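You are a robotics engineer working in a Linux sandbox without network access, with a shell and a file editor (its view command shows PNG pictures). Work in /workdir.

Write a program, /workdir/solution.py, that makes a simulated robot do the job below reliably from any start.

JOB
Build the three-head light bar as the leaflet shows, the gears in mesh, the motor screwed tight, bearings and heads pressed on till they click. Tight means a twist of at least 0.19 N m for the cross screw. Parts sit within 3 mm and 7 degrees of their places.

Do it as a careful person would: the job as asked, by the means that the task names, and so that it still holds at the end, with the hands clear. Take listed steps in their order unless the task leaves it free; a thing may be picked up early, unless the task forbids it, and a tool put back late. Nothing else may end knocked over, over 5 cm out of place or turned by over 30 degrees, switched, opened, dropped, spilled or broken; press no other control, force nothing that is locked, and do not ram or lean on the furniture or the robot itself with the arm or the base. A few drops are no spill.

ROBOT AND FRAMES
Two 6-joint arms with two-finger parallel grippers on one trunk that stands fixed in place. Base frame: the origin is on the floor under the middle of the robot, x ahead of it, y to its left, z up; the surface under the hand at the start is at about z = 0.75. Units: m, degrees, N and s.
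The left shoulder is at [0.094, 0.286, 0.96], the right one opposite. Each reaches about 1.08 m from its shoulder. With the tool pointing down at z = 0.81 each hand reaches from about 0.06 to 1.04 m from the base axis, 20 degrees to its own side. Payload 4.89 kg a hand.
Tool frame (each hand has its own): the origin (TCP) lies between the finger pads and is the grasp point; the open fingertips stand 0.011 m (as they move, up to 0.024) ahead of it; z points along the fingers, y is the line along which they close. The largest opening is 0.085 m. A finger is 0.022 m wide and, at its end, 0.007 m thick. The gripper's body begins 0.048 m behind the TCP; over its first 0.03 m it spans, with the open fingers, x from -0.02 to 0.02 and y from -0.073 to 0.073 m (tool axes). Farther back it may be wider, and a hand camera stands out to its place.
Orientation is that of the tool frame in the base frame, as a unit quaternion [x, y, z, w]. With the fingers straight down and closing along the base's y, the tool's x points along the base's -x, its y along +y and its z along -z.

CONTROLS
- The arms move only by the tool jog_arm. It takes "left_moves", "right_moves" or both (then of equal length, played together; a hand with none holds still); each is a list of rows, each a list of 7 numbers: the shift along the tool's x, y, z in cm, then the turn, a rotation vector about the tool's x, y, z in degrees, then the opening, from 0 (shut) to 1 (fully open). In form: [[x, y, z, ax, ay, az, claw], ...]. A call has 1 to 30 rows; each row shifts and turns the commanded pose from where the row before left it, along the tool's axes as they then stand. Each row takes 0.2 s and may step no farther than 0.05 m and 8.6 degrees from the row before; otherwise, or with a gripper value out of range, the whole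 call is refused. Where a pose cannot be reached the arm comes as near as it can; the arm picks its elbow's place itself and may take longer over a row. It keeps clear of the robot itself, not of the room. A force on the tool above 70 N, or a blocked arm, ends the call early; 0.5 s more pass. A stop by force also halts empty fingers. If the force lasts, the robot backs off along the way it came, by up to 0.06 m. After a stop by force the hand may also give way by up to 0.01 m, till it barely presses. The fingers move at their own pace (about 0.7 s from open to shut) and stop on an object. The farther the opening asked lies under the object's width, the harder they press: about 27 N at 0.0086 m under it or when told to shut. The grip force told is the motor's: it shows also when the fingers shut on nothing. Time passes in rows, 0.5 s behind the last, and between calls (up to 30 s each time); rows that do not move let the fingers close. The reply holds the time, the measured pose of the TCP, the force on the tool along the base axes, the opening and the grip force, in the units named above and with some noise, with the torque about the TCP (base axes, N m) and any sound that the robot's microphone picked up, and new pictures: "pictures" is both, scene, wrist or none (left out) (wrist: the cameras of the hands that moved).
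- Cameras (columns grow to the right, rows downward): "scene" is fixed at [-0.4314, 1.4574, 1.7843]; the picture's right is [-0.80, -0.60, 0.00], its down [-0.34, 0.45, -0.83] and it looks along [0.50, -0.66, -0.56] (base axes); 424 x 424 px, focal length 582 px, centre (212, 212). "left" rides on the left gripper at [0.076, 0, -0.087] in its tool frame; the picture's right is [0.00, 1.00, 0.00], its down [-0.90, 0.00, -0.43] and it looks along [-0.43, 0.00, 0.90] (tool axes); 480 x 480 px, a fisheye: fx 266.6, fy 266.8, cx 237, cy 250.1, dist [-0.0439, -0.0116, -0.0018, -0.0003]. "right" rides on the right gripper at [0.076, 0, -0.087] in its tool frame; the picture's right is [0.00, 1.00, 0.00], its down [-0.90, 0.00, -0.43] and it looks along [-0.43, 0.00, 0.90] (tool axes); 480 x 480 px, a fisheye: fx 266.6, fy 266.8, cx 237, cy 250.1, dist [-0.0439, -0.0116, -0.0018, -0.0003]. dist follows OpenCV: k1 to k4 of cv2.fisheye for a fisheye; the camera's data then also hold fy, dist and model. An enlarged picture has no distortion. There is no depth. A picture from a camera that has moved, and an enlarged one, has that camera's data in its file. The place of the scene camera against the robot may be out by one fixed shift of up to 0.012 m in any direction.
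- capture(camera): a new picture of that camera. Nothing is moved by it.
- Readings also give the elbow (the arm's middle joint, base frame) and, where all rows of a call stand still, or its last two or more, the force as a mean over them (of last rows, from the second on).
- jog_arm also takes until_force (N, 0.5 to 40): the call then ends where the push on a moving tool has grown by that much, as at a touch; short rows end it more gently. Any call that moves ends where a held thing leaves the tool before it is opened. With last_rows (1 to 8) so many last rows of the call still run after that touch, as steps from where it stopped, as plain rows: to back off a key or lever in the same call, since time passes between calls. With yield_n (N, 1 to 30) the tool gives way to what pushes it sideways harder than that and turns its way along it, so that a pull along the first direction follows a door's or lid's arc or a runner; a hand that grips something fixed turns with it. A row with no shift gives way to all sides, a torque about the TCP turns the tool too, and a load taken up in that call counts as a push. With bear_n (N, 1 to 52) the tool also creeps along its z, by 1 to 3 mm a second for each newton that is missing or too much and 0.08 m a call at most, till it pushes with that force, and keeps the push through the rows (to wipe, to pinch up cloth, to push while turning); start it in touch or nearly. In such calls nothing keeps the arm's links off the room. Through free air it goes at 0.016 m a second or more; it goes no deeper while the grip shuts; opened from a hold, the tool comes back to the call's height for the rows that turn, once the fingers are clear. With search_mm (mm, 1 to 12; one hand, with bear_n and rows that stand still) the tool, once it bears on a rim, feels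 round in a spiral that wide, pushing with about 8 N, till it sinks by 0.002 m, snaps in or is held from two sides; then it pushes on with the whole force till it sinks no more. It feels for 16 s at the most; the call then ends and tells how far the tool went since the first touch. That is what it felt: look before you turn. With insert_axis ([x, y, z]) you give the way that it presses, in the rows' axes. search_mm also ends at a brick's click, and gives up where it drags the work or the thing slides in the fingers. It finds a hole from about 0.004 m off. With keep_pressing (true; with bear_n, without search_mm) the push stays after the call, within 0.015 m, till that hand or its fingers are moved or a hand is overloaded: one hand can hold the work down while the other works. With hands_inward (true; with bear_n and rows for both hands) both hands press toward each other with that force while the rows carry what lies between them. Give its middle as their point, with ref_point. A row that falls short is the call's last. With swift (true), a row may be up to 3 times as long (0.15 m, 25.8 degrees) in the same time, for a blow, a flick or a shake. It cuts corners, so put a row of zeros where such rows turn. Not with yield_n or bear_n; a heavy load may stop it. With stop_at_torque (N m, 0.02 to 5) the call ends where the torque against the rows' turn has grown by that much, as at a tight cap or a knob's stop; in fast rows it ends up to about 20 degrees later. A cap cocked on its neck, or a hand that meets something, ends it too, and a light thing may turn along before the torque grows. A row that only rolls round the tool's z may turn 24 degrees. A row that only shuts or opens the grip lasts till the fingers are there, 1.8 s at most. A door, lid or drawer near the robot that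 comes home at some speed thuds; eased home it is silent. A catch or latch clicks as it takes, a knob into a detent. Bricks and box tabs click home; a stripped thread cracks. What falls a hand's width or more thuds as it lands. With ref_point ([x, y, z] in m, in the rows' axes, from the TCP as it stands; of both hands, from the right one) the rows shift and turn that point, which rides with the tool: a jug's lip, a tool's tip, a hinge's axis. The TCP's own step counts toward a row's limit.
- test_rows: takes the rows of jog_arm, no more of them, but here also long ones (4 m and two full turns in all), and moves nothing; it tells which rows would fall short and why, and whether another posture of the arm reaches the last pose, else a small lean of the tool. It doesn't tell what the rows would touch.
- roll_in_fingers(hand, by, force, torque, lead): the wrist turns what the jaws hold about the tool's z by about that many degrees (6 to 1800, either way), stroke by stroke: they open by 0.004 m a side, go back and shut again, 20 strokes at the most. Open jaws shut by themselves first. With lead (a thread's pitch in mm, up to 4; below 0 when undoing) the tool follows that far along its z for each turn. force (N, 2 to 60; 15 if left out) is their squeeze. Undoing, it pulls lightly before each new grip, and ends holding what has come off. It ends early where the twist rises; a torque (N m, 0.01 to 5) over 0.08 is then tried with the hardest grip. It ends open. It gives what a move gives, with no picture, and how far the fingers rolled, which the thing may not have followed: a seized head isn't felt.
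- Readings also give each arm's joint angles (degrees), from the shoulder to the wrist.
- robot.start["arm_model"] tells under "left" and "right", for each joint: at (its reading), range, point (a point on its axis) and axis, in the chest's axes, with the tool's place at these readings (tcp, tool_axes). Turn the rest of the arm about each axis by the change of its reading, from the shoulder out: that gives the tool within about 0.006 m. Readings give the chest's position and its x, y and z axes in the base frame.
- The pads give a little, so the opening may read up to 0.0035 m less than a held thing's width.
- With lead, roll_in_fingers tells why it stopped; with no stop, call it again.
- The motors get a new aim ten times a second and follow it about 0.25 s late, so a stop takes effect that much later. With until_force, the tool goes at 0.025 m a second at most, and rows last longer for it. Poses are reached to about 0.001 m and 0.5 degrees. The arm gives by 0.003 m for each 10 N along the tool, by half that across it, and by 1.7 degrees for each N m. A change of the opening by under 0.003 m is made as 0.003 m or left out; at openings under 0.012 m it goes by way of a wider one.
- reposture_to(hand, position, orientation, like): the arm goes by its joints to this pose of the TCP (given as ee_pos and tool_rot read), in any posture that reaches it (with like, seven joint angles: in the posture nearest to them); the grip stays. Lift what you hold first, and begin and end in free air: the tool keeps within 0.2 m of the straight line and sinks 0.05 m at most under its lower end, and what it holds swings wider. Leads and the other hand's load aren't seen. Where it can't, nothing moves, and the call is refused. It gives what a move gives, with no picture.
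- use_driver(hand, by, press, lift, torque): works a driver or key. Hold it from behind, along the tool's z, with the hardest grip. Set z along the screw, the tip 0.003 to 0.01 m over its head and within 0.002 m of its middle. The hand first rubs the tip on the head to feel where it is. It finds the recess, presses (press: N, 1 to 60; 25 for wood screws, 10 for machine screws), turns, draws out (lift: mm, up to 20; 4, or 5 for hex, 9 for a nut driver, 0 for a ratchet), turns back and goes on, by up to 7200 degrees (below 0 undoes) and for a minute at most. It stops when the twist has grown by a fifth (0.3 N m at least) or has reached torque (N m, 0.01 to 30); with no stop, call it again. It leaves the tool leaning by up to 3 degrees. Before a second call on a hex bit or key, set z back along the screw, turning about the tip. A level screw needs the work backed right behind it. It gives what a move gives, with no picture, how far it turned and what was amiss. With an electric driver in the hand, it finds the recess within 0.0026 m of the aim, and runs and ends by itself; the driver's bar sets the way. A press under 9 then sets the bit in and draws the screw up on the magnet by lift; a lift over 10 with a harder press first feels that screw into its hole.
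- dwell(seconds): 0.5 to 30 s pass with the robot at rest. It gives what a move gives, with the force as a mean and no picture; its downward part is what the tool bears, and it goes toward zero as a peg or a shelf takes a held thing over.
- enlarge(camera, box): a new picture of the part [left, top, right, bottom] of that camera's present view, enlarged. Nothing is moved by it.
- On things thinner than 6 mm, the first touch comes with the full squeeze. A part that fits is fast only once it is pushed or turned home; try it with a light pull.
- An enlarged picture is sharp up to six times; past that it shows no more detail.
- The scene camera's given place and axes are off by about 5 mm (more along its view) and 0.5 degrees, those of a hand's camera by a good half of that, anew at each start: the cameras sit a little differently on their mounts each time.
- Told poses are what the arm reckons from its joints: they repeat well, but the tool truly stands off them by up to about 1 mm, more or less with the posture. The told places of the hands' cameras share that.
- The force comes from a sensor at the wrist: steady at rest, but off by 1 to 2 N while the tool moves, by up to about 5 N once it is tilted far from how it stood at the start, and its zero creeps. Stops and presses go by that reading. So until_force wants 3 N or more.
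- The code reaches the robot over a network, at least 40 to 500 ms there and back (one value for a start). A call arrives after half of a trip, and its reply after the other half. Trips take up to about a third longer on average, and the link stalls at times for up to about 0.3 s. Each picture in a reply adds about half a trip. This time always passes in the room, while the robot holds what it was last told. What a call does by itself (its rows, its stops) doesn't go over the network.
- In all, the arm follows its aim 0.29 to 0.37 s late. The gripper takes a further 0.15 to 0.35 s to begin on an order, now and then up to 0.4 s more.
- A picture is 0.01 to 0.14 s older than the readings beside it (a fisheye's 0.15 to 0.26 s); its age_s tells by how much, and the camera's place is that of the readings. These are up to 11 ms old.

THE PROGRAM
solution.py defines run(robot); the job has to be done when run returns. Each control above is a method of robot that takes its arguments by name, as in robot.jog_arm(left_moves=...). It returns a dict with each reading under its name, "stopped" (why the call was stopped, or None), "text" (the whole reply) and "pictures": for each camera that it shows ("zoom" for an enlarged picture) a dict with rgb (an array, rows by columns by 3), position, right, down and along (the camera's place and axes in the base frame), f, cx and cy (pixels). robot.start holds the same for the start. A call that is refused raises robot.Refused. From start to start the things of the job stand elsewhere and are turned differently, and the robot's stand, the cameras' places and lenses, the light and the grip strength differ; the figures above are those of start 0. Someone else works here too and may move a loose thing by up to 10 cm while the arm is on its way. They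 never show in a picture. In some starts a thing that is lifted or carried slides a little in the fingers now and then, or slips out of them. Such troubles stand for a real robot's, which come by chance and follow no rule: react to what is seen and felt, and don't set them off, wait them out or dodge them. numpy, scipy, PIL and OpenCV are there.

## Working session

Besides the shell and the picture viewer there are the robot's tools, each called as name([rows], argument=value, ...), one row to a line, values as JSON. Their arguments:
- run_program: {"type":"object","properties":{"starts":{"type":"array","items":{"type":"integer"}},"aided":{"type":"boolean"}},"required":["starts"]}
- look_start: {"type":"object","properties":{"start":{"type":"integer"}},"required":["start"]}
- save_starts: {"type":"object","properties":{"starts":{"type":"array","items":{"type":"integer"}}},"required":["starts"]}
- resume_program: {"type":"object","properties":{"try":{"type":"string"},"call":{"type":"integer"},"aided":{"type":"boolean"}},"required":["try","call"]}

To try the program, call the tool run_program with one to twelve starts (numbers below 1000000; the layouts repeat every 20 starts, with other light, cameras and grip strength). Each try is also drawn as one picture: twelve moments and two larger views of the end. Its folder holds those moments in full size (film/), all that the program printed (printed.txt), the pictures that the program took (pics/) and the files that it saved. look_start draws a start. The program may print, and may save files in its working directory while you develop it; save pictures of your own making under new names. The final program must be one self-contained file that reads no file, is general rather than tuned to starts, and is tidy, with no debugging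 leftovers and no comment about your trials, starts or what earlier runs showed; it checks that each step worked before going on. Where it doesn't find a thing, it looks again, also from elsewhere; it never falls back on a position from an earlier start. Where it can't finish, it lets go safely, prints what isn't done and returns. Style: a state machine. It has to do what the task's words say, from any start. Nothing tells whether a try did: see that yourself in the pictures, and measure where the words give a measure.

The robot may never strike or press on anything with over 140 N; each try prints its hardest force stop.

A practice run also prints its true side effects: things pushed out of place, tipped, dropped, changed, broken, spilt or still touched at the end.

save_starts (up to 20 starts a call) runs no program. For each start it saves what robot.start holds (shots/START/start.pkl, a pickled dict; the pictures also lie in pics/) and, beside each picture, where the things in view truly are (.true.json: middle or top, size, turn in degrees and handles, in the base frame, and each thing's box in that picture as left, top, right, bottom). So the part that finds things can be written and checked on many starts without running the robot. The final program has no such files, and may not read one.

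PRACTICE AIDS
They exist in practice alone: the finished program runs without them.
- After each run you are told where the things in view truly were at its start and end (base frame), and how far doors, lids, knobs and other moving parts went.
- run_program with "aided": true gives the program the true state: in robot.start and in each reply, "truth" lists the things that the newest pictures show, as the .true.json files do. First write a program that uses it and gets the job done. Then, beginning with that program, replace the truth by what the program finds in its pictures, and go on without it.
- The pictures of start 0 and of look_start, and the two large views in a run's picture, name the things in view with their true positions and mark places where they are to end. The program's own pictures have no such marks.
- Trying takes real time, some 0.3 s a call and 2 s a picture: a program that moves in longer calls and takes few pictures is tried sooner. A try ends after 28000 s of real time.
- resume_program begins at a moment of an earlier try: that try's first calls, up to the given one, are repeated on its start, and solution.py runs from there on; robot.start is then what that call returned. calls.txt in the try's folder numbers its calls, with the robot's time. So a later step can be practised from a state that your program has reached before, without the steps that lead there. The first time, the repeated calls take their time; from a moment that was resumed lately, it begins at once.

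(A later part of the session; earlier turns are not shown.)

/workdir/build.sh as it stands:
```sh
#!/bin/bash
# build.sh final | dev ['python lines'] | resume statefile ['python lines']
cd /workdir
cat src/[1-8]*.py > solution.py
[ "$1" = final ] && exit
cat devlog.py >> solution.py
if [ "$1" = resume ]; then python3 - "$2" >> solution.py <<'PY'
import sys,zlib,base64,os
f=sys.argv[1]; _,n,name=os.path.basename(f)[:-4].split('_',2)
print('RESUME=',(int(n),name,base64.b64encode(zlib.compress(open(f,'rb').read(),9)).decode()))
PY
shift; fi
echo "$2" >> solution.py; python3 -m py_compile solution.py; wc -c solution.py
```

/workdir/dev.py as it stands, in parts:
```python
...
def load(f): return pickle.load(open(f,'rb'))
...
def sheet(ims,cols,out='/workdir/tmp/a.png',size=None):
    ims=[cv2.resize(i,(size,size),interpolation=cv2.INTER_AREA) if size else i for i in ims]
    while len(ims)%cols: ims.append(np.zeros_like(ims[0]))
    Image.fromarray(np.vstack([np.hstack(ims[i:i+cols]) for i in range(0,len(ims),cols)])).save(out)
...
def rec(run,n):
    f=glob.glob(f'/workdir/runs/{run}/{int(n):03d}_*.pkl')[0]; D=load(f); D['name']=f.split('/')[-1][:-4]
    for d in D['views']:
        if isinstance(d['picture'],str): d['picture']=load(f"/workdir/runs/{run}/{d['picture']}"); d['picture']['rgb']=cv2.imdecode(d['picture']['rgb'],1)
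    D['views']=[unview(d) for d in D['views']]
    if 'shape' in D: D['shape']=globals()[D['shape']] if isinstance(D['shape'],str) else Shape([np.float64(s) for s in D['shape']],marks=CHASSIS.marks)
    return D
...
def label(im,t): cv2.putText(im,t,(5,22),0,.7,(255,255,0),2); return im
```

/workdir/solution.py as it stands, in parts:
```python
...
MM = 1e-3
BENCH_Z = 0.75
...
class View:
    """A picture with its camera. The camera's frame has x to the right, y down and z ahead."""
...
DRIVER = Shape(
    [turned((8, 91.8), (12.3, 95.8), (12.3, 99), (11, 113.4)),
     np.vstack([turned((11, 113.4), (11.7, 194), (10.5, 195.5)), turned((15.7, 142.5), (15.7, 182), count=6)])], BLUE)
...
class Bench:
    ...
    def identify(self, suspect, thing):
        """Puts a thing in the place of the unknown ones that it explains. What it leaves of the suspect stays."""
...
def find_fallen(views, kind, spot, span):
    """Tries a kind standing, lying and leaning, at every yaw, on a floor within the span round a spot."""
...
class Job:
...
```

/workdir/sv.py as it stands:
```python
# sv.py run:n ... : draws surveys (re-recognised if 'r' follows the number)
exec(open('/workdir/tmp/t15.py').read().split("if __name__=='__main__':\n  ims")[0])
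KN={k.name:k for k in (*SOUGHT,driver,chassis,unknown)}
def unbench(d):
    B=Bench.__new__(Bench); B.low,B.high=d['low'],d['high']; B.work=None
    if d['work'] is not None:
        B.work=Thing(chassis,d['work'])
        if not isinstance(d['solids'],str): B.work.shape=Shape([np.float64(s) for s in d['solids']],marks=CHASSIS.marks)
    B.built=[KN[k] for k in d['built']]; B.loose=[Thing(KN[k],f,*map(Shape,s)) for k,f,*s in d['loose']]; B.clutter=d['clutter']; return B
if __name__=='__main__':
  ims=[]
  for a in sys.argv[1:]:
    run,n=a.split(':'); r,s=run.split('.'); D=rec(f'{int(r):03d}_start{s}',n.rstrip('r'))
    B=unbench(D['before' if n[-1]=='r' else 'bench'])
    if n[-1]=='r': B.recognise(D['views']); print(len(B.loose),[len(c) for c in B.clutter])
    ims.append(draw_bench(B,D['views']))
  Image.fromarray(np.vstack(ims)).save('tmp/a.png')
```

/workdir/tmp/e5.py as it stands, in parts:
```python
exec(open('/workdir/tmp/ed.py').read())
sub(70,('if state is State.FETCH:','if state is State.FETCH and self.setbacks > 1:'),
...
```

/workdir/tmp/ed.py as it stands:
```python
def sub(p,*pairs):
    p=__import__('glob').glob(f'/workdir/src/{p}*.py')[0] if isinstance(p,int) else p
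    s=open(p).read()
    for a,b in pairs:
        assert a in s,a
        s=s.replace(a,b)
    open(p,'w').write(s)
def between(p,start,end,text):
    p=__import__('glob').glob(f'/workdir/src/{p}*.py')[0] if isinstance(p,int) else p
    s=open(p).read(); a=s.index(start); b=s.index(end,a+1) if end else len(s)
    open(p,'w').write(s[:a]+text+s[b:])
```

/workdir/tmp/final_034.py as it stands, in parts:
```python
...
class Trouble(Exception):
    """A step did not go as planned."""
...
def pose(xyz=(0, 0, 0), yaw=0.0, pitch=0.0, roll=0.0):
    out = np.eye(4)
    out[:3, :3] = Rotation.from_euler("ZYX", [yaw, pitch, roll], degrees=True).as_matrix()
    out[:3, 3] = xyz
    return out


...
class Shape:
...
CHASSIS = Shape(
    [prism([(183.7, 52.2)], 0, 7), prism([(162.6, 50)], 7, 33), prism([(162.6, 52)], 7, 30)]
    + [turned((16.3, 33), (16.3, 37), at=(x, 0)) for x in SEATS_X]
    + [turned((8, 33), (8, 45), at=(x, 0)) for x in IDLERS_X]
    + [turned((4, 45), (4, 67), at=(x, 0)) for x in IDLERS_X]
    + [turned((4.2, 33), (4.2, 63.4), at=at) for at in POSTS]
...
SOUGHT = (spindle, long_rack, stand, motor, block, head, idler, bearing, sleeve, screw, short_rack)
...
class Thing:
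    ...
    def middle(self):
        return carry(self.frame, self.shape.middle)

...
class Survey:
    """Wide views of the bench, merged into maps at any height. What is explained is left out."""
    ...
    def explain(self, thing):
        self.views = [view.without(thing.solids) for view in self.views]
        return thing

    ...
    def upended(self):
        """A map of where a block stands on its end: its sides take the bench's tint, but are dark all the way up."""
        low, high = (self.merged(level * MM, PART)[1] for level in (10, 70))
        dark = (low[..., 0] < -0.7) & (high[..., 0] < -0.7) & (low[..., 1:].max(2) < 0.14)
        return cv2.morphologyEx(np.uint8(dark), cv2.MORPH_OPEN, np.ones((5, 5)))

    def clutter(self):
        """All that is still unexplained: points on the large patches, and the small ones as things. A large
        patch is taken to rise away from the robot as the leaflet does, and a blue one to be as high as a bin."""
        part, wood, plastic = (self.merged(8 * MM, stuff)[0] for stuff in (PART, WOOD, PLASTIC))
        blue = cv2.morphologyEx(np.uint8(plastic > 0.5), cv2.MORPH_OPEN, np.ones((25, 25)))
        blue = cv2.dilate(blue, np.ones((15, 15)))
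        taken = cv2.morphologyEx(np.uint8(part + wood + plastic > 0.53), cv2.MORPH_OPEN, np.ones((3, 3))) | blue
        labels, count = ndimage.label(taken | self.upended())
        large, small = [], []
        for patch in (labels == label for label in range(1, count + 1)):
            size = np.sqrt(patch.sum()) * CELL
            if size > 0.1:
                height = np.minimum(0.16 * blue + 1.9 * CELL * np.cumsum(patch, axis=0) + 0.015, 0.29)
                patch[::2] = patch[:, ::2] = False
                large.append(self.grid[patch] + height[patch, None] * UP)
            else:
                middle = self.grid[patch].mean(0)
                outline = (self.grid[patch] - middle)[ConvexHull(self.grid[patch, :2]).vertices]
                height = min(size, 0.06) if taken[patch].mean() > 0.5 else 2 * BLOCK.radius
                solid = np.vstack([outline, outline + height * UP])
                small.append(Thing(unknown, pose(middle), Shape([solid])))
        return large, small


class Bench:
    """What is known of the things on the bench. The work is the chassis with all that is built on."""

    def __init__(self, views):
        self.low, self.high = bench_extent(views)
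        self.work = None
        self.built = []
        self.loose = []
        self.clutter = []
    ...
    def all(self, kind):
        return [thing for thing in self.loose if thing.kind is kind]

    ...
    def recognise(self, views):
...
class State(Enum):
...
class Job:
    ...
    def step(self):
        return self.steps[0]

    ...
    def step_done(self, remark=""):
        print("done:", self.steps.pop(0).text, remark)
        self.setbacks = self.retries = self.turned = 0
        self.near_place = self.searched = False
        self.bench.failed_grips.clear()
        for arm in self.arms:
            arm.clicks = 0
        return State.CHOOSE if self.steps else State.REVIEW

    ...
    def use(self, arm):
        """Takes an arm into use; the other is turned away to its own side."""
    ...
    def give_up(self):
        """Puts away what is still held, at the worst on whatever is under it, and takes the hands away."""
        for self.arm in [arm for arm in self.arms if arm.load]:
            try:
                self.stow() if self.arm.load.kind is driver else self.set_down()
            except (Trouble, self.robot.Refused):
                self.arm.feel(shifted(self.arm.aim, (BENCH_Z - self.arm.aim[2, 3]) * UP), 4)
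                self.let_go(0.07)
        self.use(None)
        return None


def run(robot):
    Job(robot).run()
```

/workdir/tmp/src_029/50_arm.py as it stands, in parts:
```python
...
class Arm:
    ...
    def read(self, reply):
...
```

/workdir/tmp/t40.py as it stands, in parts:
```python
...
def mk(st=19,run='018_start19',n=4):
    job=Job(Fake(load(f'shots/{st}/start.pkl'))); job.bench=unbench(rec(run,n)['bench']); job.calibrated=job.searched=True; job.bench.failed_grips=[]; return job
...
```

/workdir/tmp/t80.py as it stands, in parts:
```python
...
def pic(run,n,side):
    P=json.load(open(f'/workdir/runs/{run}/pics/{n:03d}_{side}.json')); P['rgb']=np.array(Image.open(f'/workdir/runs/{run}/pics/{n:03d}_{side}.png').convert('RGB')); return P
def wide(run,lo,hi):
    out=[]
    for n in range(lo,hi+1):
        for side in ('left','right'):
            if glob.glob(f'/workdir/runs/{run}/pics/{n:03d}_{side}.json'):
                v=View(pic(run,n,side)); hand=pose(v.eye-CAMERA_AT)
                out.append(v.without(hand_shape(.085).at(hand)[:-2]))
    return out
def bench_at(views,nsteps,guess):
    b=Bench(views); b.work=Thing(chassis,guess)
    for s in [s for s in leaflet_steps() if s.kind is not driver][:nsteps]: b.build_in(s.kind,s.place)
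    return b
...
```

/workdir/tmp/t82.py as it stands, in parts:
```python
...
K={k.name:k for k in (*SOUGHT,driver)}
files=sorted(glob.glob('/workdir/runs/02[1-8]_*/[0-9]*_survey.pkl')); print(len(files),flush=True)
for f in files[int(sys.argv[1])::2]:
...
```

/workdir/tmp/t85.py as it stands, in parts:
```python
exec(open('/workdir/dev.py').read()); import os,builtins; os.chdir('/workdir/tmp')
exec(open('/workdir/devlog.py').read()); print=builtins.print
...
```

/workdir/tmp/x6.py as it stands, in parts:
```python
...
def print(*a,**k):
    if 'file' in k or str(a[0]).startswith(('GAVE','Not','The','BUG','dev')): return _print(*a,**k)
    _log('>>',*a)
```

```bash
cd /workdir; cp -r src tmp/src_034; cat tmp/t70.py | cut -c1-220 | tail -30; awk '{printf "%s:%s ", $1, substr($4,1,3)}' runs/034_start73/calls.txt | cut -c3700-; echo; ls runs/034_start73/pics/*.png | sed 's/.*\///;s/.png//' | sort -n | tail -160 | tr '\n' ' '; sed -n '/    def stow/,/    def recover/p' src/70_job*
```

```text
import numpy as np,glob,cv2
# chassis x y yaw | spindles x y yaw | idlers x y yaw | sleeves x y | blocks x y yaw | motor x y yaw | heads x y | screws x y
R={65:'484 96 -88|480 182 108,485 78 10,489 -25 27|487 27 33,483 130 -168|516 227,441 224|491 -77 92,477 270 -87|479 226 -88|480 182,489 -25,485 78|516 227,442 224',
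66:'595 50 -90|595 32 155,595 -71 89,595 136 -24|595 84 10,595 -19 -150|558 180,632 180|595 224 -90,595 -123 90|595 180 -91|595 136,595 -71,595 32|558 180,632 180',
67:'533 307 87|534 325 -92,538 428 -142,529 222 6|535 377 -132,531 273 -52|490 179,563 176|524 133 87,541 480 87|527 178 88|529 222,538 428,534 325|564 176,490 179',
68:'595 250 -90|595 129 58,595 232 -107,595 335 8|595 181 150,595 284 70|558 379,632 380|595 77 -90,595 424 90|595 379 -91|595 232,595 129,595 335|632 379,558 379',
71:'545 50 -90|545 -71 -140,545 136 106,545 33 -57|546 84 -30,545 -19 50|508 180|545 224 90,545 -123 -90|545 180 90|545 -71,545 136,545 33|582 180,508 180',
53:'462 119 -91|462 101 72,460 -3 -92,464 204 -43|463 153 169,461 49 -12|428 249,502 247|466 292 89,459 -55 89|465 248 88|462 101,460 -3,464 204|502 248,428 249',
54:'545 200 -90|545 79 57,545 182 -90,545 286 -41|545 234 -170,545 131 30|582 330,508 329|545 374 90,545 27 90|545 329 -90|545 182,545 286,545 79|582 330,508 330',
55:'395 60 -90|395 145 155,395 -61 74,395 42 156|395 93 -150,395 -10 -130|357 189,431 189|394 233 90,395 -114 -90|395 189 -90|395 -61,395 145,395 42|358 189,432 189',
56:'445 150 -90|445 28 156,445 132 107,445 235 -42|445 81 170,445 184 -90|408 280,482 280|445 -23 90,445 324 -90|446 279 90|445 132,445 28,445 235|482 279,408 280',
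57:'433 213 -95|422 92 117,441 299 -176,431 196 -46|426 144 105,436 247 -15|407 345,481 339|417 40 85,448 386 -95|445 342 85|441 299,422 92,431 196|481 339,408 346',
58:'489 122 -90|489 1 -171,488 208 -57,489 104 8|489 156 -170,489 52 -50|525 252,452 252|488 296 90,489 -51 90|488 251 90|489 1,489 104,488 208|451 252,525 252',
59:'553 15 -88|557 -106 -170,551 100 43,554 -3 141|555 -54 -8,553 49 -88|512 143,586 146|548 188 92,559 -159 -88|549 144 92|554 -3,551 100,557 -106|586 146,512 143'}
S=[(-85,0),(18,0),(121,0)]; P=[(-129,37),(-129,-37)]
K=[(S,360/22,0),([(-33.5,0),(69.5,0)],20,10),(P,0,0),([(173.5,0),(-173.5,0)],180,0),([(-129,0)],180,0),(S,0,0),(P,0,0)]
for s,t in R.items():
    g=[[list(map(float,p.split())) for p in k.split(',')] for k in t.split('|')]; x,y,a=g[0][0]; d=[];r=[]
    for (pl,per,ph),ps in zip(K,g[1:]):
        for p in ps:
            z=(p[0]-x+1j*(p[1]-y))*np.exp(-1j*np.radians(a)); d.append(min(abs(z-complex(*q)) for q in pl))
            if per: r.append(abs((p[2]-a-ph+per/2)%per-per/2))
    print(s,f'worst offset {max(d):.1f} mm, worst turn/tooth phase {max(r):.1f} deg')
a=[];b=[]
for s in R:
    d=glob.glob(f'runs/0[23][90]_start{s}')[0]
    for L,f in((a,sorted(glob.glob(d+'/pics/*zoom.png'),key=lambda f:int(f.split('/')[-1].split('_')[0]))[-1]),(b,sorted(glob.glob(d+'/film/*'))[-1])):
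        im=cv2.resize(cv2.imread(f),(330,330),interpolation=cv2.INTER_AREA); cv2.putText(im,str(s),(5,22),0,.7,(0,255,255),2); L.append(im)
cv2.imwrite('tmp/a.png',np.vstack([np.hstack(L[i:i+6]) for i in(0,6) for L in(a,b)]))
 477:jog 478:jog 479:jog 480:jog 481:jog 482:jog 483:jog 484:enl 485:jog 486:jog 487:jog 488:jog 489:jog 490:jog 491:jog 492:jog 493:jog 494:jog 495:enl 496:jog 497:jog 498:jog 499:jog 500:jog 501:jog 502:jog 503:jog 504:jog 505:jog 506:jog 507:jog 508:jog 509:jog 510:jog 511:jog 512:jog 513:jog 514:jog 515:jog 516:jog 517:jog 518:jog 519:jog 520:jog 521:jog 522:jog 523:jog 524:enl 525:jog 526:jog 527:jog 528:jog 529:jog 530:cap 531:jog 532:cap 533:jog 534:cap 535:jog 536:cap 537:jog 538:cap 539:jog 540:cap 541:jog 542:cap 543:jog 544:cap 545:jog 546:cap 547:jog 548:jog 549:jog 550:cap 551:jog 552:cap 553:jog 554:cap 555:jog 556:cap 557:jog 558:cap 559:jog 560:cap 561:jog 562:cap 563:jog 564:cap 565:jog 566:cap 567:jog 568:jog 569:jog 570:enl 571:jog 572:enl 573:jog 574:enl 575:jog 576:jog 577:enl 578:jog 579:enl 580:jog 581:enl 582:jog 583:jog 584:jog 585:enl 586:jog 587:enl 588:jog 589:enl 590:jog 591:jog 592:jog 593:cap 594:jog 595:cap 596:jog 597:cap 598:jog 599:cap 600:jog 601:cap 602:jog 603:cap 604:jog 605:cap 606:jog 607:cap 608:jog 609:cap 610:jog 611:jog 612:jog 613:cap 614:jog 615:cap 616:jog 617:cap 618:jog 619:cap 620:jog 621:cap 622:jog 623:cap 624:jog 625:cap 626:jog 627:cap 628:jog 629:cap 630:jog 631:jog 632:jog 633:enl 634:jog 635:enl 636:jog 637:enl 638:jog 639:jog 640:jog 641:cap 642:jog 643:cap 644:jog 645:cap 646:jog 647:cap 648:jog 649:cap 650:jog 651:cap 652:jog 653:cap 654:jog 655:cap 656:jog 657:cap 658:jog 659:jog 660:cap 661:jog 662:cap 663:jog 664:cap 665:jog 666:cap 667:jog 668:cap 669:jog 670:cap 671:jog 672:cap 673:jog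 674:cap 675:jog 676:cap 677:jog 678:jog 679:jog 680:enl 681:jog 682:enl 683:jog 684:enl 685:jog 686:jog 687:enl 688:jog 689:enl 690:jog 691:enl 692:jog 693:jog 694:jog 695:enl 696:jog 697:enl 698:jog 699:enl 700:jog 701:jog 702:jog 703:cap 704:jog 705:cap 706:jog 707:cap 708:jog 709:cap 710:jog 711:cap 712:jog 713:cap 714:jog 715:cap 716:jog 717:cap 718:jog 719:cap 720:jog 721:jog 722:cap 723:jog 724:cap 725:jog 726:cap 727:jog 728:cap 729:jog 730:cap 731:jog 732:cap 733:jog 734:cap 735:jog 736:cap 737:jog 738:cap 739:jog 740:jog 741:jog 742:enl 743:jog 744:enl 745:jog 746:enl 747:jog 748:jog 749:enl 750:jog 751:enl 752:jog 753:enl 754:jog 755:jog 756:jog 757:enl 758:jog 759:enl 760:jog 761:enl 762:jog 763:jog 764:jog 765:cap 766:jog 767:cap 768:jog 769:cap 770:jog 771:cap 772:jog 773:cap 774:jog 775:cap 776:jog 777:cap 778:jog 779:cap 780:jog 781:cap 782:jog 783:jog 784:cap 785:jog 786:cap 787:jog 788:cap 789:jog 790:cap 791:jog 792:cap 793:jog 794:cap 795:jog 796:cap 797:jog 798:cap 799:jog 800:cap 801:jog 802:enl 803:jog 804:enl 805:jog 806:enl 807:jog 808:jog 809:jog 810:jog 811:jog 812:jog 813:jog 814:jog 815:jog 816:jog 817:enl 818:jog 

311_zoom 317_zoom 319_left 320_zoom 329_zoom 330_zoom 338_zoom 341_left 342_zoom 350_zoom 351_zoom 357_zoom 360_left 361_zoom 369_zoom 370_zoom 379_zoom 387_zoom 396_zoom 404_zoom 413_zoom 419_zoom 431_zoom 443_zoom 473_zoom 475_zoom 476_zoom 486_zoom 495_zoom 503_zoom 511_zoom 519_zoom 527_zoom 537_zoom 548_zoom 578_zoom 585_left 587_left 589_left 591_left 593_left 595_left 597_left 599_left 601_left 605_right 607_right 609_right 611_right 613_right 615_right 618_right 620_right 622_right 626_zoom 628_zoom 630_zoom 634_zoom 636_zoom 638_zoom 642_zoom 644_zoom 647_zoom 651_left 653_left 655_left 657_left 659_left 661_left 663_left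 665_left 667_left 672_right 674_right 676_right 678_right 680_right 682_right 684_right 686_right 688_right 692_zoom 694_zoom 696_zoom 701_left 703_left 705_left 707_left 709_left 711_left 713_left 715_left 717_left 720_right 722_right 724_right 726_right 728_right 730_right 732_right 734_right 736_right 741_zoom 743_zoom 745_zoom 748_zoom 750_zoom 752_zoom 757_zoom 759_zoom 761_zoom 765_left 767_left 769_left 771_left 773_left 775_left 777_left 779_left 781_left 785_right 787_right 789_right 791_right 793_right 795_right 797_right 799_right 801_right 805_zoom 807_zoom 809_zoom 813_zoom 815_zoom 817_zoom 821_zoom 823_zoom 825_zoom 830_left 832_left 834_left 836_left 838_left 840_left 842_left 844_left 846_left 849_right 851_right 853_right 855_right 857_right 859_right 861_right 863_right 865_right 867_zoom 869_zoom 872_zoom 883_zoom     def stow(self):
        """Puts the driver into its stand, turned as it was if the hand can."""
        arm, bench = self.arm, self.bench
        if not bench.all(stand):
            raise Trouble("the driver's stand is not in sight")
        holder, obstacles = bench.all(stand)[0], bench.obstacles()

        def over_hole(gap, turn):
            frame = pose(carry(holder.frame, (STAND.height + gap) * UP - DRIVER_TIP), yaw_of(arm.load.frame) + turn)
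            return frame @ inverse(shifted(arm.held, self.bit_offset))

        def depth():
            return over_hole(0, turn)[2, 3] - arm.frame[2, 3]

        turn = min(range(-180, 180, 15), key=lambda turn: abs(turn) + 1000 * sum(
            not arm.posture(frame, 172) or arm.clearance(frame, arm.width + 0.01, obstacles) < 4 * MM
            for frame in (over_hole(0.03, turn), over_hole(-STAND.height, turn))))
        self.travel(over_hole(0.025, turn))
        look_at_load(arm)
        look_at_support(arm, holder, STAND.height * UP, 0.07)
        for poke in range(12):
            arm.settle(shifted(over_hole(5 * MM, turn), 3.5 * MM * np.sqrt(poke) * pose(yaw=137.5 * poke)[:3, 0]))
            arm.feel(shifted(arm.aim, (depth() - STAND.height) * UP), 5)
            if 5 * MM < depth() < 0.03:         # the tip is in, but the shaft's shoulder rests on the rim
                arm.feel_round(5, 5)
            if depth() > 0.03:
                break
            arm.follow([shifted(arm.aim, (depth() + 5 * MM) * UP)], stride=0.01)
        else:
            raise Trouble("the driver does not go into its stand")
        arm.load.frame = over_hole(DRIVER_TIP[2] - STAND.height, turn) @ arm.held
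        bench.loose.append(arm.load)
        self.let_go(0.075)
        if self.step.state is State.STOW:
            return self.step_done()
        self.setbacks += 1
        return State.CHOOSE

    # -- when something went wrong, and the end

    def recover(self):
```

View /workdir/runs/034_start73/film.png

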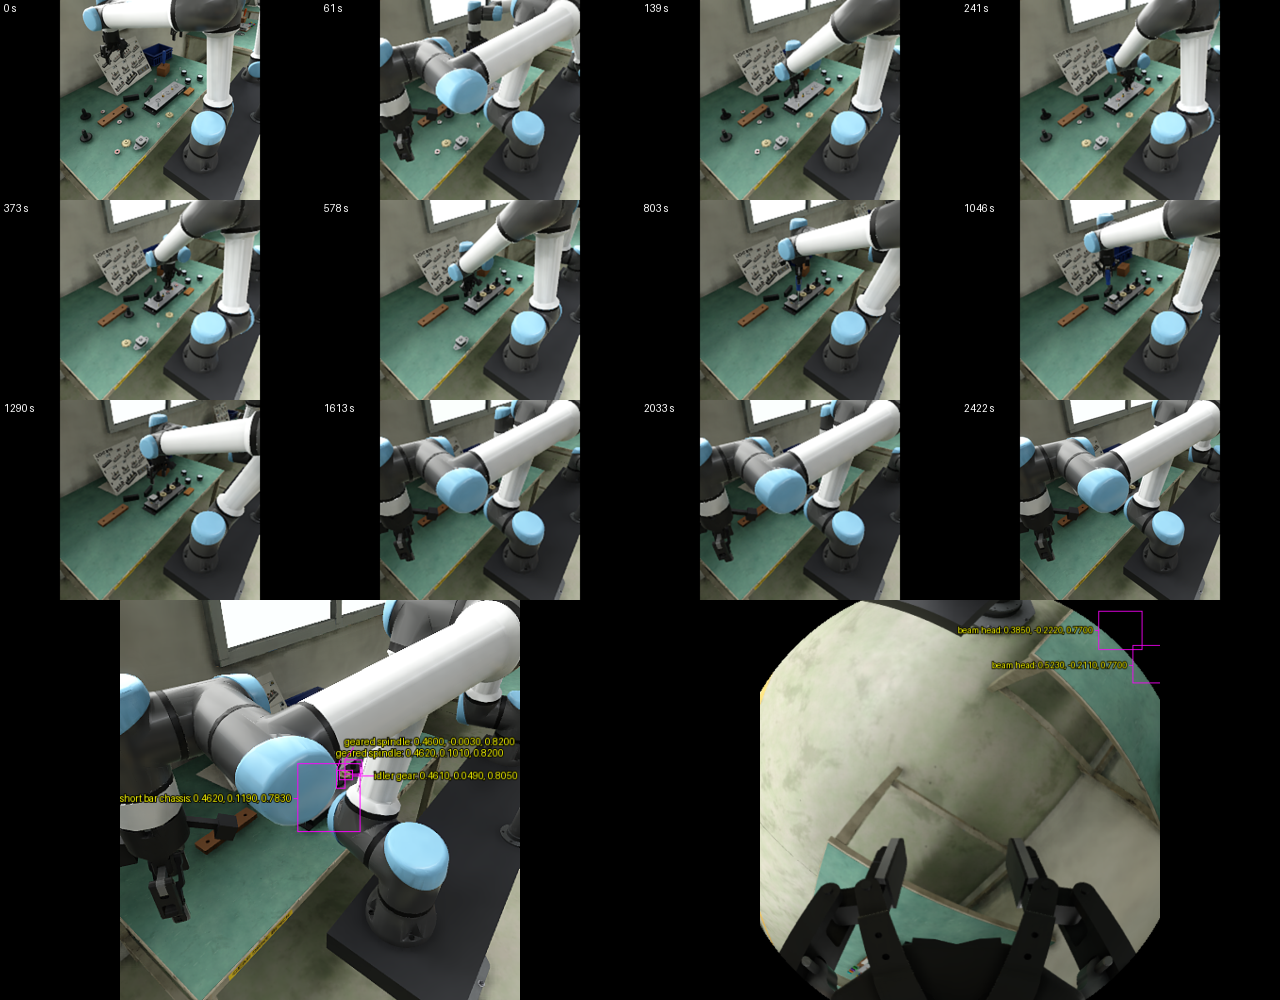

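```bash
cd /workdir; cat > tmp/t86.py <<'E'
__name__='x'; exec(open('/workdir/tmp/t80.py').read())
run='034_start73'; ims=[]
for n,s in [(578,'zoom'),(587,'left'),(589,'left'),(607,'right'),(609,'right'),(611,'right'),(692,'zoom'),(694,'zoom'),(696,'zoom'),(867,'zoom'),(872,'zoom'),(883,'zoom')]:
    P=pic(run,n,s); print(n,P['position']); ims.append(label(cv2.resize((255*(P['rgb']/255)**.7).astype(np.uint8),(400,400)),str(n)))
sheet(ims,4)
E
python3 tmp/t86.py; sed -n 515,531p runs/034_start73/calls.txt; sed -n 798,818p runs/034_start73/calls.txt
```

```text
578 [0.4489, 0.1988, 1.0827]
587 [0.5121, 0.2726, 1.0915]
589 [0.6906, 0.2723, 1.0929]
607 [0.5115, 0.0732, 1.0916]
609 [0.6659, 0.0571, 1.0904]
611 [0.6918, -0.1268, 1.0903]
692 [0.836, -0.0317, 1.055]
694 [0.6672, -0.0423, 1.056]
696 [0.7573, -0.1833, 1.057]
867 [0.7814, -0.0073, 1.0168]
872 [0.6619, -0.1513, 0.9506]
883 [0.6844, -0.3937, 0.9544]
515 1258.2 s jog_arm
516 1259.9 s jog_arm
517 1261.6 s jog_arm
518 1263.3 s jog_arm
519 1265.0 s jog_arm
520 1266.7 s jog_arm
521 1268.3 s jog_arm
522 1270.0 s jog_arm
523 1273.2 s jog_arm
524 1273.8 s enlarge
525 1278.2 s jog_arm
526 1280.0 s jog_arm
527 1282.1 s jog_arm
528 1284.5 s jog_arm
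529 1290.3 s jog_arm
530 1290.8 s capture
531 1294.4 s jog_arm
798 2338.4 s capture
799 2342.2 s jog_arm
800 2342.6 s capture
801 2361.7 s jog_arm
802 2362.1 s enlarge
803 2368.0 s jog_arm
804 2368.4 s enlarge
805 2385.9 s jog_arm
806 2386.3 s enlarge
807 2389.0 s jog_arm
808 2391.8 s jog_arm
809 2393.8 s jog_arm
810 2395.4 s jog_arm
811 2400.0 s jog_arm
812 2404.3 s jog_arm
813 2405.6 s jog_arm
814 2407.7 s jog_arm
815 2410.1 s jog_arm
816 2415.6 s jog_arm
817 2415.9 s enlarge
818 2421.5 s jog_arm
```

View /workdir/tmp/a.png

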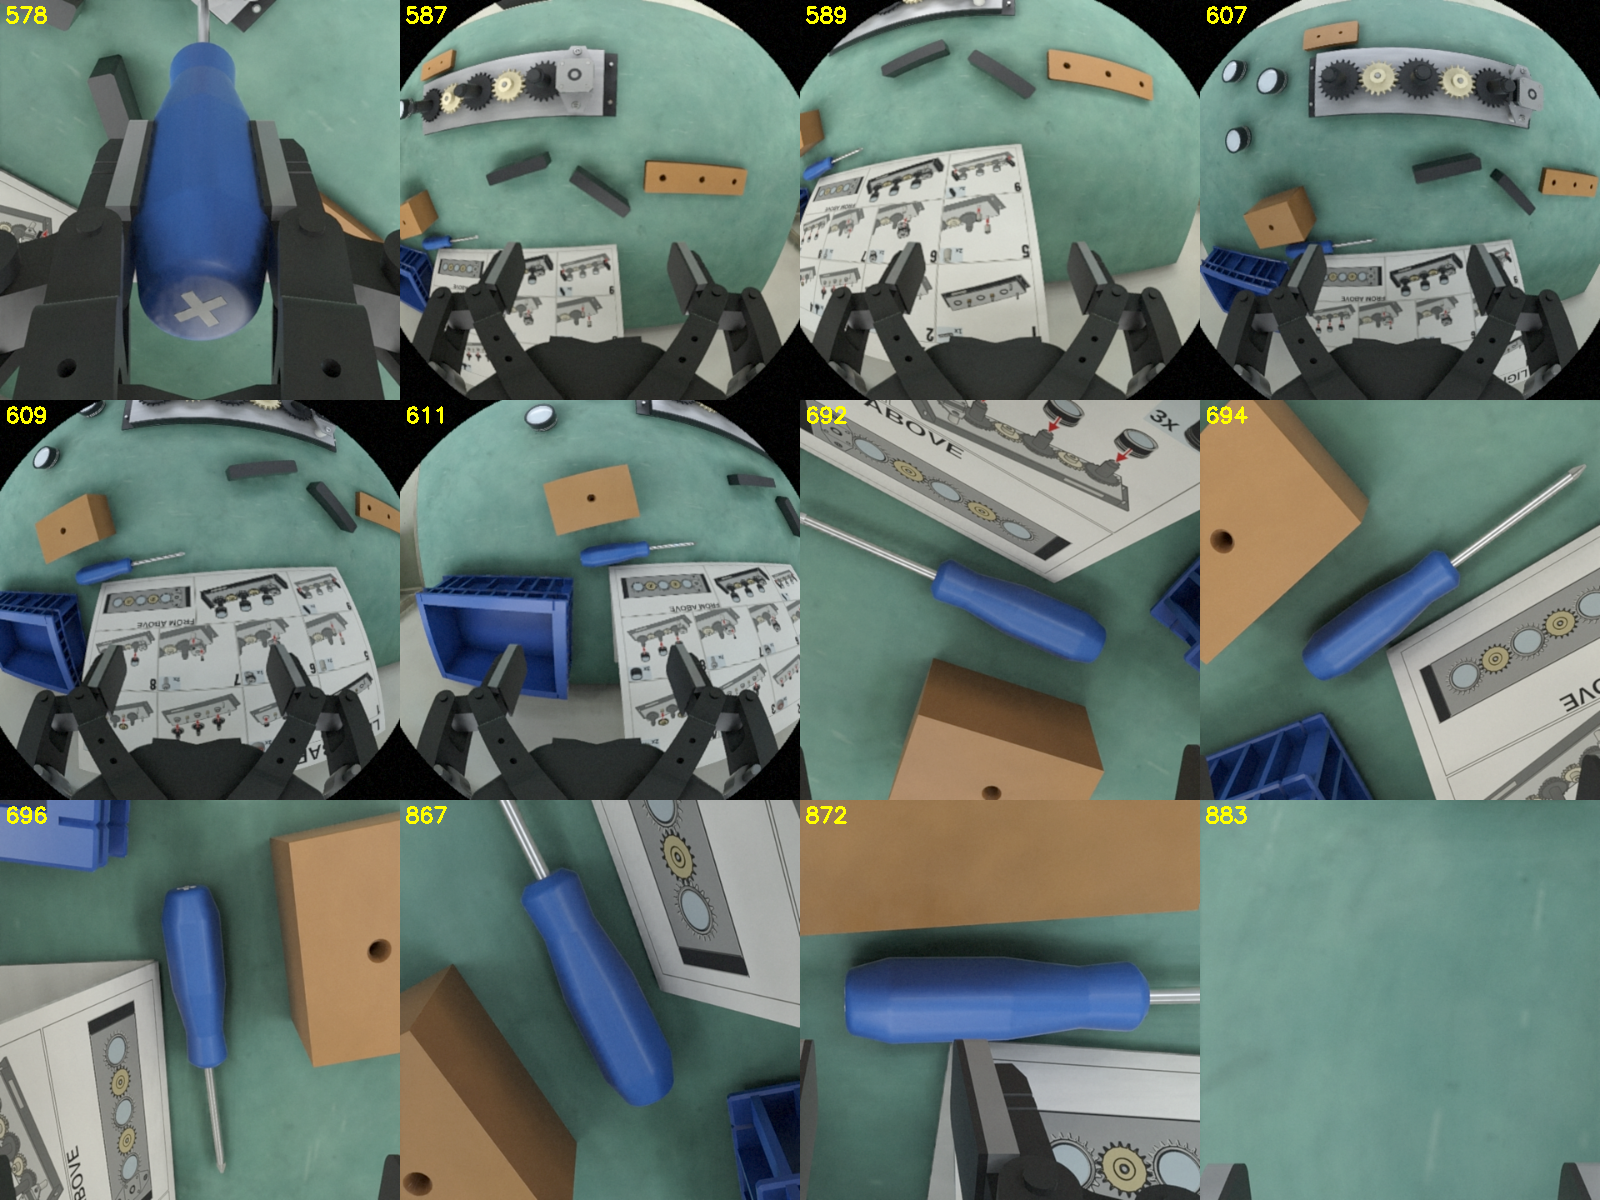

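```bash
cd /workdir; cat > tmp/t87.py <<'E'
__name__='x'; exec(open('/workdir/tmp/t80.py').read())
_cl=Survey.clutter
def clutter(s):
    large,small=_cl(s); print('   handle inside a large patch:',any((np.linalg.norm(c[:,:2]-(.752,-.09),axis=1)<.005).any() for c in large),end=' '); return large,small
Survey.clutter=clutter
for lo,hi in ((585,622),(651,688),(701,736),(765,801),(830,865)):
    views=wide('034_start73',lo,hi); b=bench_at(views,13,pose((.462,.119,.75),-91)); b.recognise(views)
    print(lo,[((t.middle[:2]*1000).round().astype(int).tolist(),round(t.shape.reach*1000)) for t in b.all(unknown)])
E
echo old; python3 tmp/t87.py
python3 - <<'E'
exec(open('/workdir/tmp/ed.py').read())
sub(40,('''        labels, count = ndimage.label(taken | self.upended())
''','''        handle = cv2.morphologyEx(np.uint8(plastic > 0.5) & (1 - blue), cv2.MORPH_OPEN, np.ones((7, 7)))
        taken &= handle | cv2.erode(1 - handle, np.ones((7, 7)))        # parts a lying driver from its neighbours
        labels, count = ndimage.label(taken | self.upended())
'''))
sub(70,('''        print("done:", self.steps.pop(0).text, remark)
        self.setbacks''','''        print("done:", self.steps.pop(0).text, remark)
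        return self.next_step()

    def next_step(self):
        self.setbacks'''),
('''at the worst on whatever is under it, and takes the hands away."""''','''at the worst on whatever is under it, and takes the hands away.
        If only the driver's return has failed, that is left till the end and the building goes on."""'''),
('''        self.use(None)
        return None
''','''        self.use(None)
        if len(self.steps) > 1 and self.step.state is State.STOW:
            self.steps.append(self.steps.pop(0))
            return self.next_step()
        return None
'''))
E
echo new; python3 tmp/t87.py; cat src/[1-8]*.py | diff tmp/final_034.py -; awk 'length>120' src/*.py; cat tmp/t40.py | cut -c1-240
```

```text
old
   handle inside a large patch: True 585 []
   handle inside a large patch: True 651 []
   handle inside a large patch: True 701 [([741, -8], 43)]
   handle inside a large patch: False 765 [([755, -86], 124)]
   handle inside a large patch: True 830 []
new
   handle inside a large patch: False 585 [([741, -4], 41), ([758, -103], 63)]
   handle inside a large patch: False 651 [([741, -6], 41), ([758, -103], 62)]
   handle inside a large patch: False 701 [([741, -6], 41), ([758, -103], 61)]
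   handle inside a large patch: False 765 [([741, -6], 40), ([758, -102], 61)]
   handle inside a large patch: False 830 [([741, -4], 41), ([758, -102], 61)]
736a737,738
>         handle = cv2.morphologyEx(np.uint8(plastic > 0.5) & (1 - blue), cv2.MORPH_OPEN, np.ones((7, 7)))
>         taken &= handle | cv2.erode(1 - handle, np.ones((7, 7)))        # parts a lying driver from its neighbours
1561a1564,1566
>         return self.next_step()
> 
>     def next_step(self):
1996c2001,2002
<         """Puts away what is still held, at the worst on whatever is under it, and takes the hands away."""
---
>         """Puts away what is still held, at the worst on whatever is under it, and takes the hands away.
>         If only the driver's return has failed, that is left till the end and the building goes on."""
2003a2010,2012
>         if len(self.steps) > 1 and self.step.state is State.STOW:
>             self.steps.append(self.steps.pop(0))
>             return self.next_step()
__name__='x'
exec(open('/workdir/sv.py').read())
class Fake:
    class Refused(Exception): pass
    def __init__(s,start):
        s.start=start; s.state=dict(start); s.n=0
    def jog_arm(s,**k):
        s.n+=1
        for side in('left','right'):
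            if side+'_moves' not in k: continue
            rows=np.array(k[side+'_moves']); assert 1<=len(rows)<=30,len(rows)
            T=pose(s.state[side+'_ee_pos']); T[:3,:3]=Rotation.from_quat(s.state[side+'_tool_rot']).as_matrix(); P=pose(k.get('ref_point',(0,0,0)))
            for r in rows:
                pure=not np.any(r[[0,1,2,3,4]])
                assert length(r[:3])<=5 and length(r[3:6])<=(24 if pure else 8.6) and 0<=r[6]<=1,r
                S=pose(r[:3]/100); S[:3,:3]=Rotation.from_rotvec(r[3:6],degrees=True).as_matrix(); T=T@P@S@inverse(P)
            s.state[side+'_ee_pos']=T[:3,3]; s.state[side+'_tool_rot']=Rotation.from_matrix(T[:3,:3]).as_quat(); s.state[side+'_grip_width']=max(rows[-1][6]*.085,s.w)
        return {**s.state,'stopped':None}
    w=0
def mk(st=19,run='018_start19',n=4):
    job=Job(Fake(load(f'shots/{st}/start.pkl'))); job.bench=unbench(rec(run,n)['bench']); job.calibrated=job.searched=True; job.bench.failed_grips=[]; return job
if len(sys.argv)>1:
  job=mk(); B=job.bench
  ob=B.obstacles(); spots=level_grid(B.low+0.1,(B.low[0]+.42,B.high[1]-0.1),0.02).reshape(-1,3)
  free=cKDTree(ob[:,:2]).query(spots[:,:2])[0]; spots=spots[free>.08]; rng=np.random.default_rng(0)
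  for kind in [k for k in HANDLING if len(sys.argv)<3 or any(a in k.name for a in sys.argv[2:])]:
    for p,r in kind.rests:
        out=[]; t0=time.time()
        for k in range(int(sys.argv[1])):
            job=mk(); B=job.bench; job.steps=[s for s in job.steps if s.kind is kind]
            B.loose=[t for t in B.loose if t.kind is not kind]
            th=Thing(kind,lying(kind.shape,spots[rng.integers(len(spots))],pose(yaw=rng.uniform(0,360),pitch=p,roll=r))); B.loose.append(th); o=''
            try:
              for i in range(5):
                job.choose(); g=job.grasp; o+=job.find_grasp.__name__[0]+f'{tilt_of(g.frame):.0f}'
                if g.rest is None: break
                job.use(g.arm); job.travel(look_pose(g.frame,th)); g.arm.follow([g.frame,shifted(g.frame,.03*UP)]); B.loose.remove(th); g.arm.load=th; g.arm.held=inverse(g.frame)@th.frame; job.robot.w=g.width; g.arm.set_opening(0)
                if kind is driver and tilt_of(g.rest)<35: break
                job.set_down(); o+=f'>{tilt_of(g.arm.frame):.0f} '
            except Trouble as e: o+='!'+str(e)[:22]
            out.append(o)
        print(kind.name,p,r,f'{(time.time()-t0)/6:.1f}s',' | '.join(out))
```

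```bash
cd /workdir; python3 - <<'E'
exec(open('/workdir/tmp/ed.py').read())
between(40,'        taken = cv2.morphologyEx(np.uint8(part + wood','        labels, count = ndimage.label(taken |','''        handle = cv2.morphologyEx(np.uint8(plastic > 0.5) & (1 - blue), cv2.MORPH_OPEN, np.ones((7, 7)))
        moat = cv2.dilate(handle, np.ones((7, 7))) - handle         # parts a lying driver from its neighbours
        taken = cv2.morphologyEx(np.uint8(part + wood + plastic - moat > 0.53), cv2.MORPH_OPEN, np.ones((3, 3))) | blue
''')
E
awk 'length>120' src/*.py; sed -n '/    def upended/,/^class Bench/p' src/40_survey*
cat > tmp/t88.py <<'E'
exec(open('/workdir/dev.py').read())
import textwrap
src=open('/workdir/tmp/final_034.py').read(); exec(textwrap.dedent(src[src.index('    def clutter(self)'):src.index('class Bench')])); old=clutter
K={k.name:k for k in (*SOUGHT,driver)}
files=sorted(glob.glob('/workdir/runs/02[1-8]_*/[0-9]*_survey.pkl'))
for f in files[int(sys.argv[1])::2]:
    run,n=f.split('/')[-2],f.split('/')[-1].split('_')[0]; D=rec(run,n); B=D['bench']
    if B['work'] is None: continue
    sh=CHASSIS if isinstance(B['solids'],str) else Shape([np.float64(s) for s in B['solids']])
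    s=Survey(D['views'],B['low'],B['high'])
    for t in [Thing(chassis,B['work'],sh)]+[Thing(K[t[0]],t[1]) for t in B['loose'] if t[0] in K]: s.explain(t)
    import functools; s.merged=functools.lru_cache(None)(s.merged)
    o=[([len(c) for c in L],[((t.middle[:2]*1000).round().astype(int).tolist(),round(t.shape.reach*1000)) for t in S]) for L,S in (old(s),s.clutter())]
    print(run,n,'same' if o[0]==o[1] else ('DIFF','driver known' if any(t[0]=='driver' for t in B['loose']) else 'driver missing',o),flush=True)
E
cat > tmp/t89.py <<'E'
# control flow: the driver cannot be put back (a) ever, (b) until the end; (c) another step fails
import sys; sys.argv=sys.argv[:1]; exec(open('/workdir/tmp/t40.py').read())
for case in 'abc':
    job=mk(); job.steps=job.steps[15:]; print('--',case)
    job.survey=lambda:State.CHOOSE; job.review=lambda:print('review')
    def choose():
        if (job.step.kind is head) if case=='c' else job.step.kind is driver and (case=='a' or len(job.steps)>1):
            job.setbacks+=6; raise Trouble('not in sight')
        return job.step_done()
    job.choose=choose; job.run()
E
python3 tmp/t89.py; export OMP_NUM_THREADS=1; (timeout 300 python3 tmp/t88.py 0 > tmp/p0.txt 2>&1 & timeout 300 python3 tmp/t88.py 1 > tmp/p1.txt 2>&1; wait); cat tmp/p[01].txt | grep -c same; grep -hv same tmp/p[01].txt | sort | cut -c1-260 | head -30; python3 tmp/t87.py
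```

```text
    def upended(self):
        """A map of where a block stands on its end: its sides take the bench's tint, but are dark all the way up."""
        low, high = (self.merged(level * MM, PART)[1] for level in (10, 70))
        dark = (low[..., 0] < -0.7) & (high[..., 0] < -0.7) & (low[..., 1:].max(2) < 0.14)
        return cv2.morphologyEx(np.uint8(dark), cv2.MORPH_OPEN, np.ones((5, 5)))

    def clutter(self):
        """All that is still unexplained: points on the large patches, and the small ones as things. A large
        patch is taken to rise away from the robot as the leaflet does, and a blue one to be as high as a bin."""
        part, wood, plastic = (self.merged(8 * MM, stuff)[0] for stuff in (PART, WOOD, PLASTIC))
        blue = cv2.morphologyEx(np.uint8(plastic > 0.5), cv2.MORPH_OPEN, np.ones((25, 25)))
        blue = cv2.dilate(blue, np.ones((15, 15)))
        handle = cv2.morphologyEx(np.uint8(plastic > 0.5) & (1 - blue), cv2.MORPH_OPEN, np.ones((7, 7)))
        moat = cv2.dilate(handle, np.ones((7, 7))) - handle         # parts a lying driver from its neighbours
        taken = cv2.morphologyEx(np.uint8(part + wood + plastic - moat > 0.53), cv2.MORPH_OPEN, np.ones((3, 3))) | blue
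        labels, count = ndimage.label(taken | self.upended())
        large, small = [], []
        for patch in (labels == label for label in range(1, count + 1)):
            size = np.sqrt(patch.sum()) * CELL
            if size > 0.1:
                height = np.minimum(0.16 * blue + 1.9 * CELL * np.cumsum(patch, axis=0) + 0.015, 0.29)
                patch[::2] = patch[:, ::2] = False
                large.append(self.grid[patch] + height[patch, None] * UP)
            else:
                middle = self.grid[patch].mean(0)
                outline = (self.grid[patch] - middle)[ConvexHull(self.grid[patch, :2]).vertices]
                height = min(size, 0.06) if taken[patch].mean() > 0.5 else 2 * BLOCK.radius
                solid = np.vstack([outline, outline + height * UP])
                small.append(Thing(unknown, pose(middle), Shape([solid])))
        return large, small


class Bench:
-- a
choose: not in sight
choose: not in sight
done: head 1 
done: head 2 
done: head 3 
done: end block 1 
done: end block 2 
choose: not in sight
choose: not in sight
Not done: driver back in its stand
-- b
choose: not in sight
choose: not in sight
done: head 1 
done: head 2 
done: head 3 
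done: end block 1 
done: end block 2 
done: driver back in its stand 
review
The light bar is built.
-- c
done: driver back in its stand 
choose: not in sight
choose: not in sight
Not done: head 1, head 2, head 3, end block 1, end block 2
54
021_start19 008 ('DIFF', 'driver missing', [([4681, 3897], [([693, -376], 60), ([747, -447], 36), ([773, -480], 6)]), ([4681, 3897], [([692, -376], 60), ([749, -449], 32), ([773, -480], 6)])])
021_start2 006 ('DIFF', 'driver known', [([7968], [([738, 467], 62)]), ([4387, 3572], [([738, 467], 62)])])
022_start28 010 ('DIFF', 'driver known', [([3489, 3289], []), ([3484, 3289], [])])
022_start28 031 ('DIFF', 'driver known', [([3486, 3267], []), ([3484, 3267], [])])
022_start3 048 ('DIFF', 'driver known', [([5997], []), ([3676, 2312], [])])
022_start34 010 ('DIFF', 'driver known', [([6190], []), ([4431, 1751], [])])
   handle inside a large patch: False 585 [([741, -4], 41), ([758, -103], 63)]
   handle inside a large patch: False 651 [([741, -6], 41), ([758, -103], 62)]
   handle inside a large patch: False 701 [([741, -6], 41), ([758, -103], 61)]
   handle inside a large patch: False 765 [([741, -6], 40), ([758, -102], 61)]
   handle inside a large patch: False 830 [([741, -4], 41), ([758, -102], 61)]
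```

```bash
cd /workdir; ./build.sh final; python3 -m py_compile solution.py; cp solution.py tmp/final_035.py; cat > tmp/t90.py <<'E'
__name__='x'; exec(open('/workdir/tmp/t80.py').read())
class R: start=load('/workdir/shots/13/start.pkl'); Refused=RuntimeError
run='034_start73'; fit=None
for lo,hi in ((585,622),(651,688),(701,736)):
    views=wide(run,lo,hi); b=bench_at(views,13,pose((.462,.119,.75),-91)); b.recognise(views)
    job=Job(R); job.bench=b; job.steps=job.steps[15:]; job.calibrated=job.searched=True
    s=sorted(b.all(unknown),key=lambda t:abs(np.log(t.shape.reach/DRIVER.reach)))[0]; reach=max(s.shape.radius,DRIVER.reach)
    fit=fit or find_fallen([View(pic(run,n,'zoom')) for n in (692,694,696)],driver,np.r_[s.middle[:2],BENCH_Z],reach-DRIVER.reach/2+6*MM)
    b.identify(s,Thing(driver,fit.frame))
    try: print(lo,s.middle,round(fit.match,2),job.choose().name,job.find_grasp.__name__,job.grasp.arm.side,flush=True)
    except Trouble as e: print(lo,round(fit.match,2),e,flush=True)
E
timeout 100 python3 tmp/t90.py
```

```text
585 [ 0.758 -0.103  0.778] 0.61 FETCH shifting_grasp right
651 [ 0.758 -0.103  0.778] 0.61 FETCH shifting_grasp right
701 [ 0.758 -0.103  0.777] 0.61 FETCH shifting_grasp right
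```

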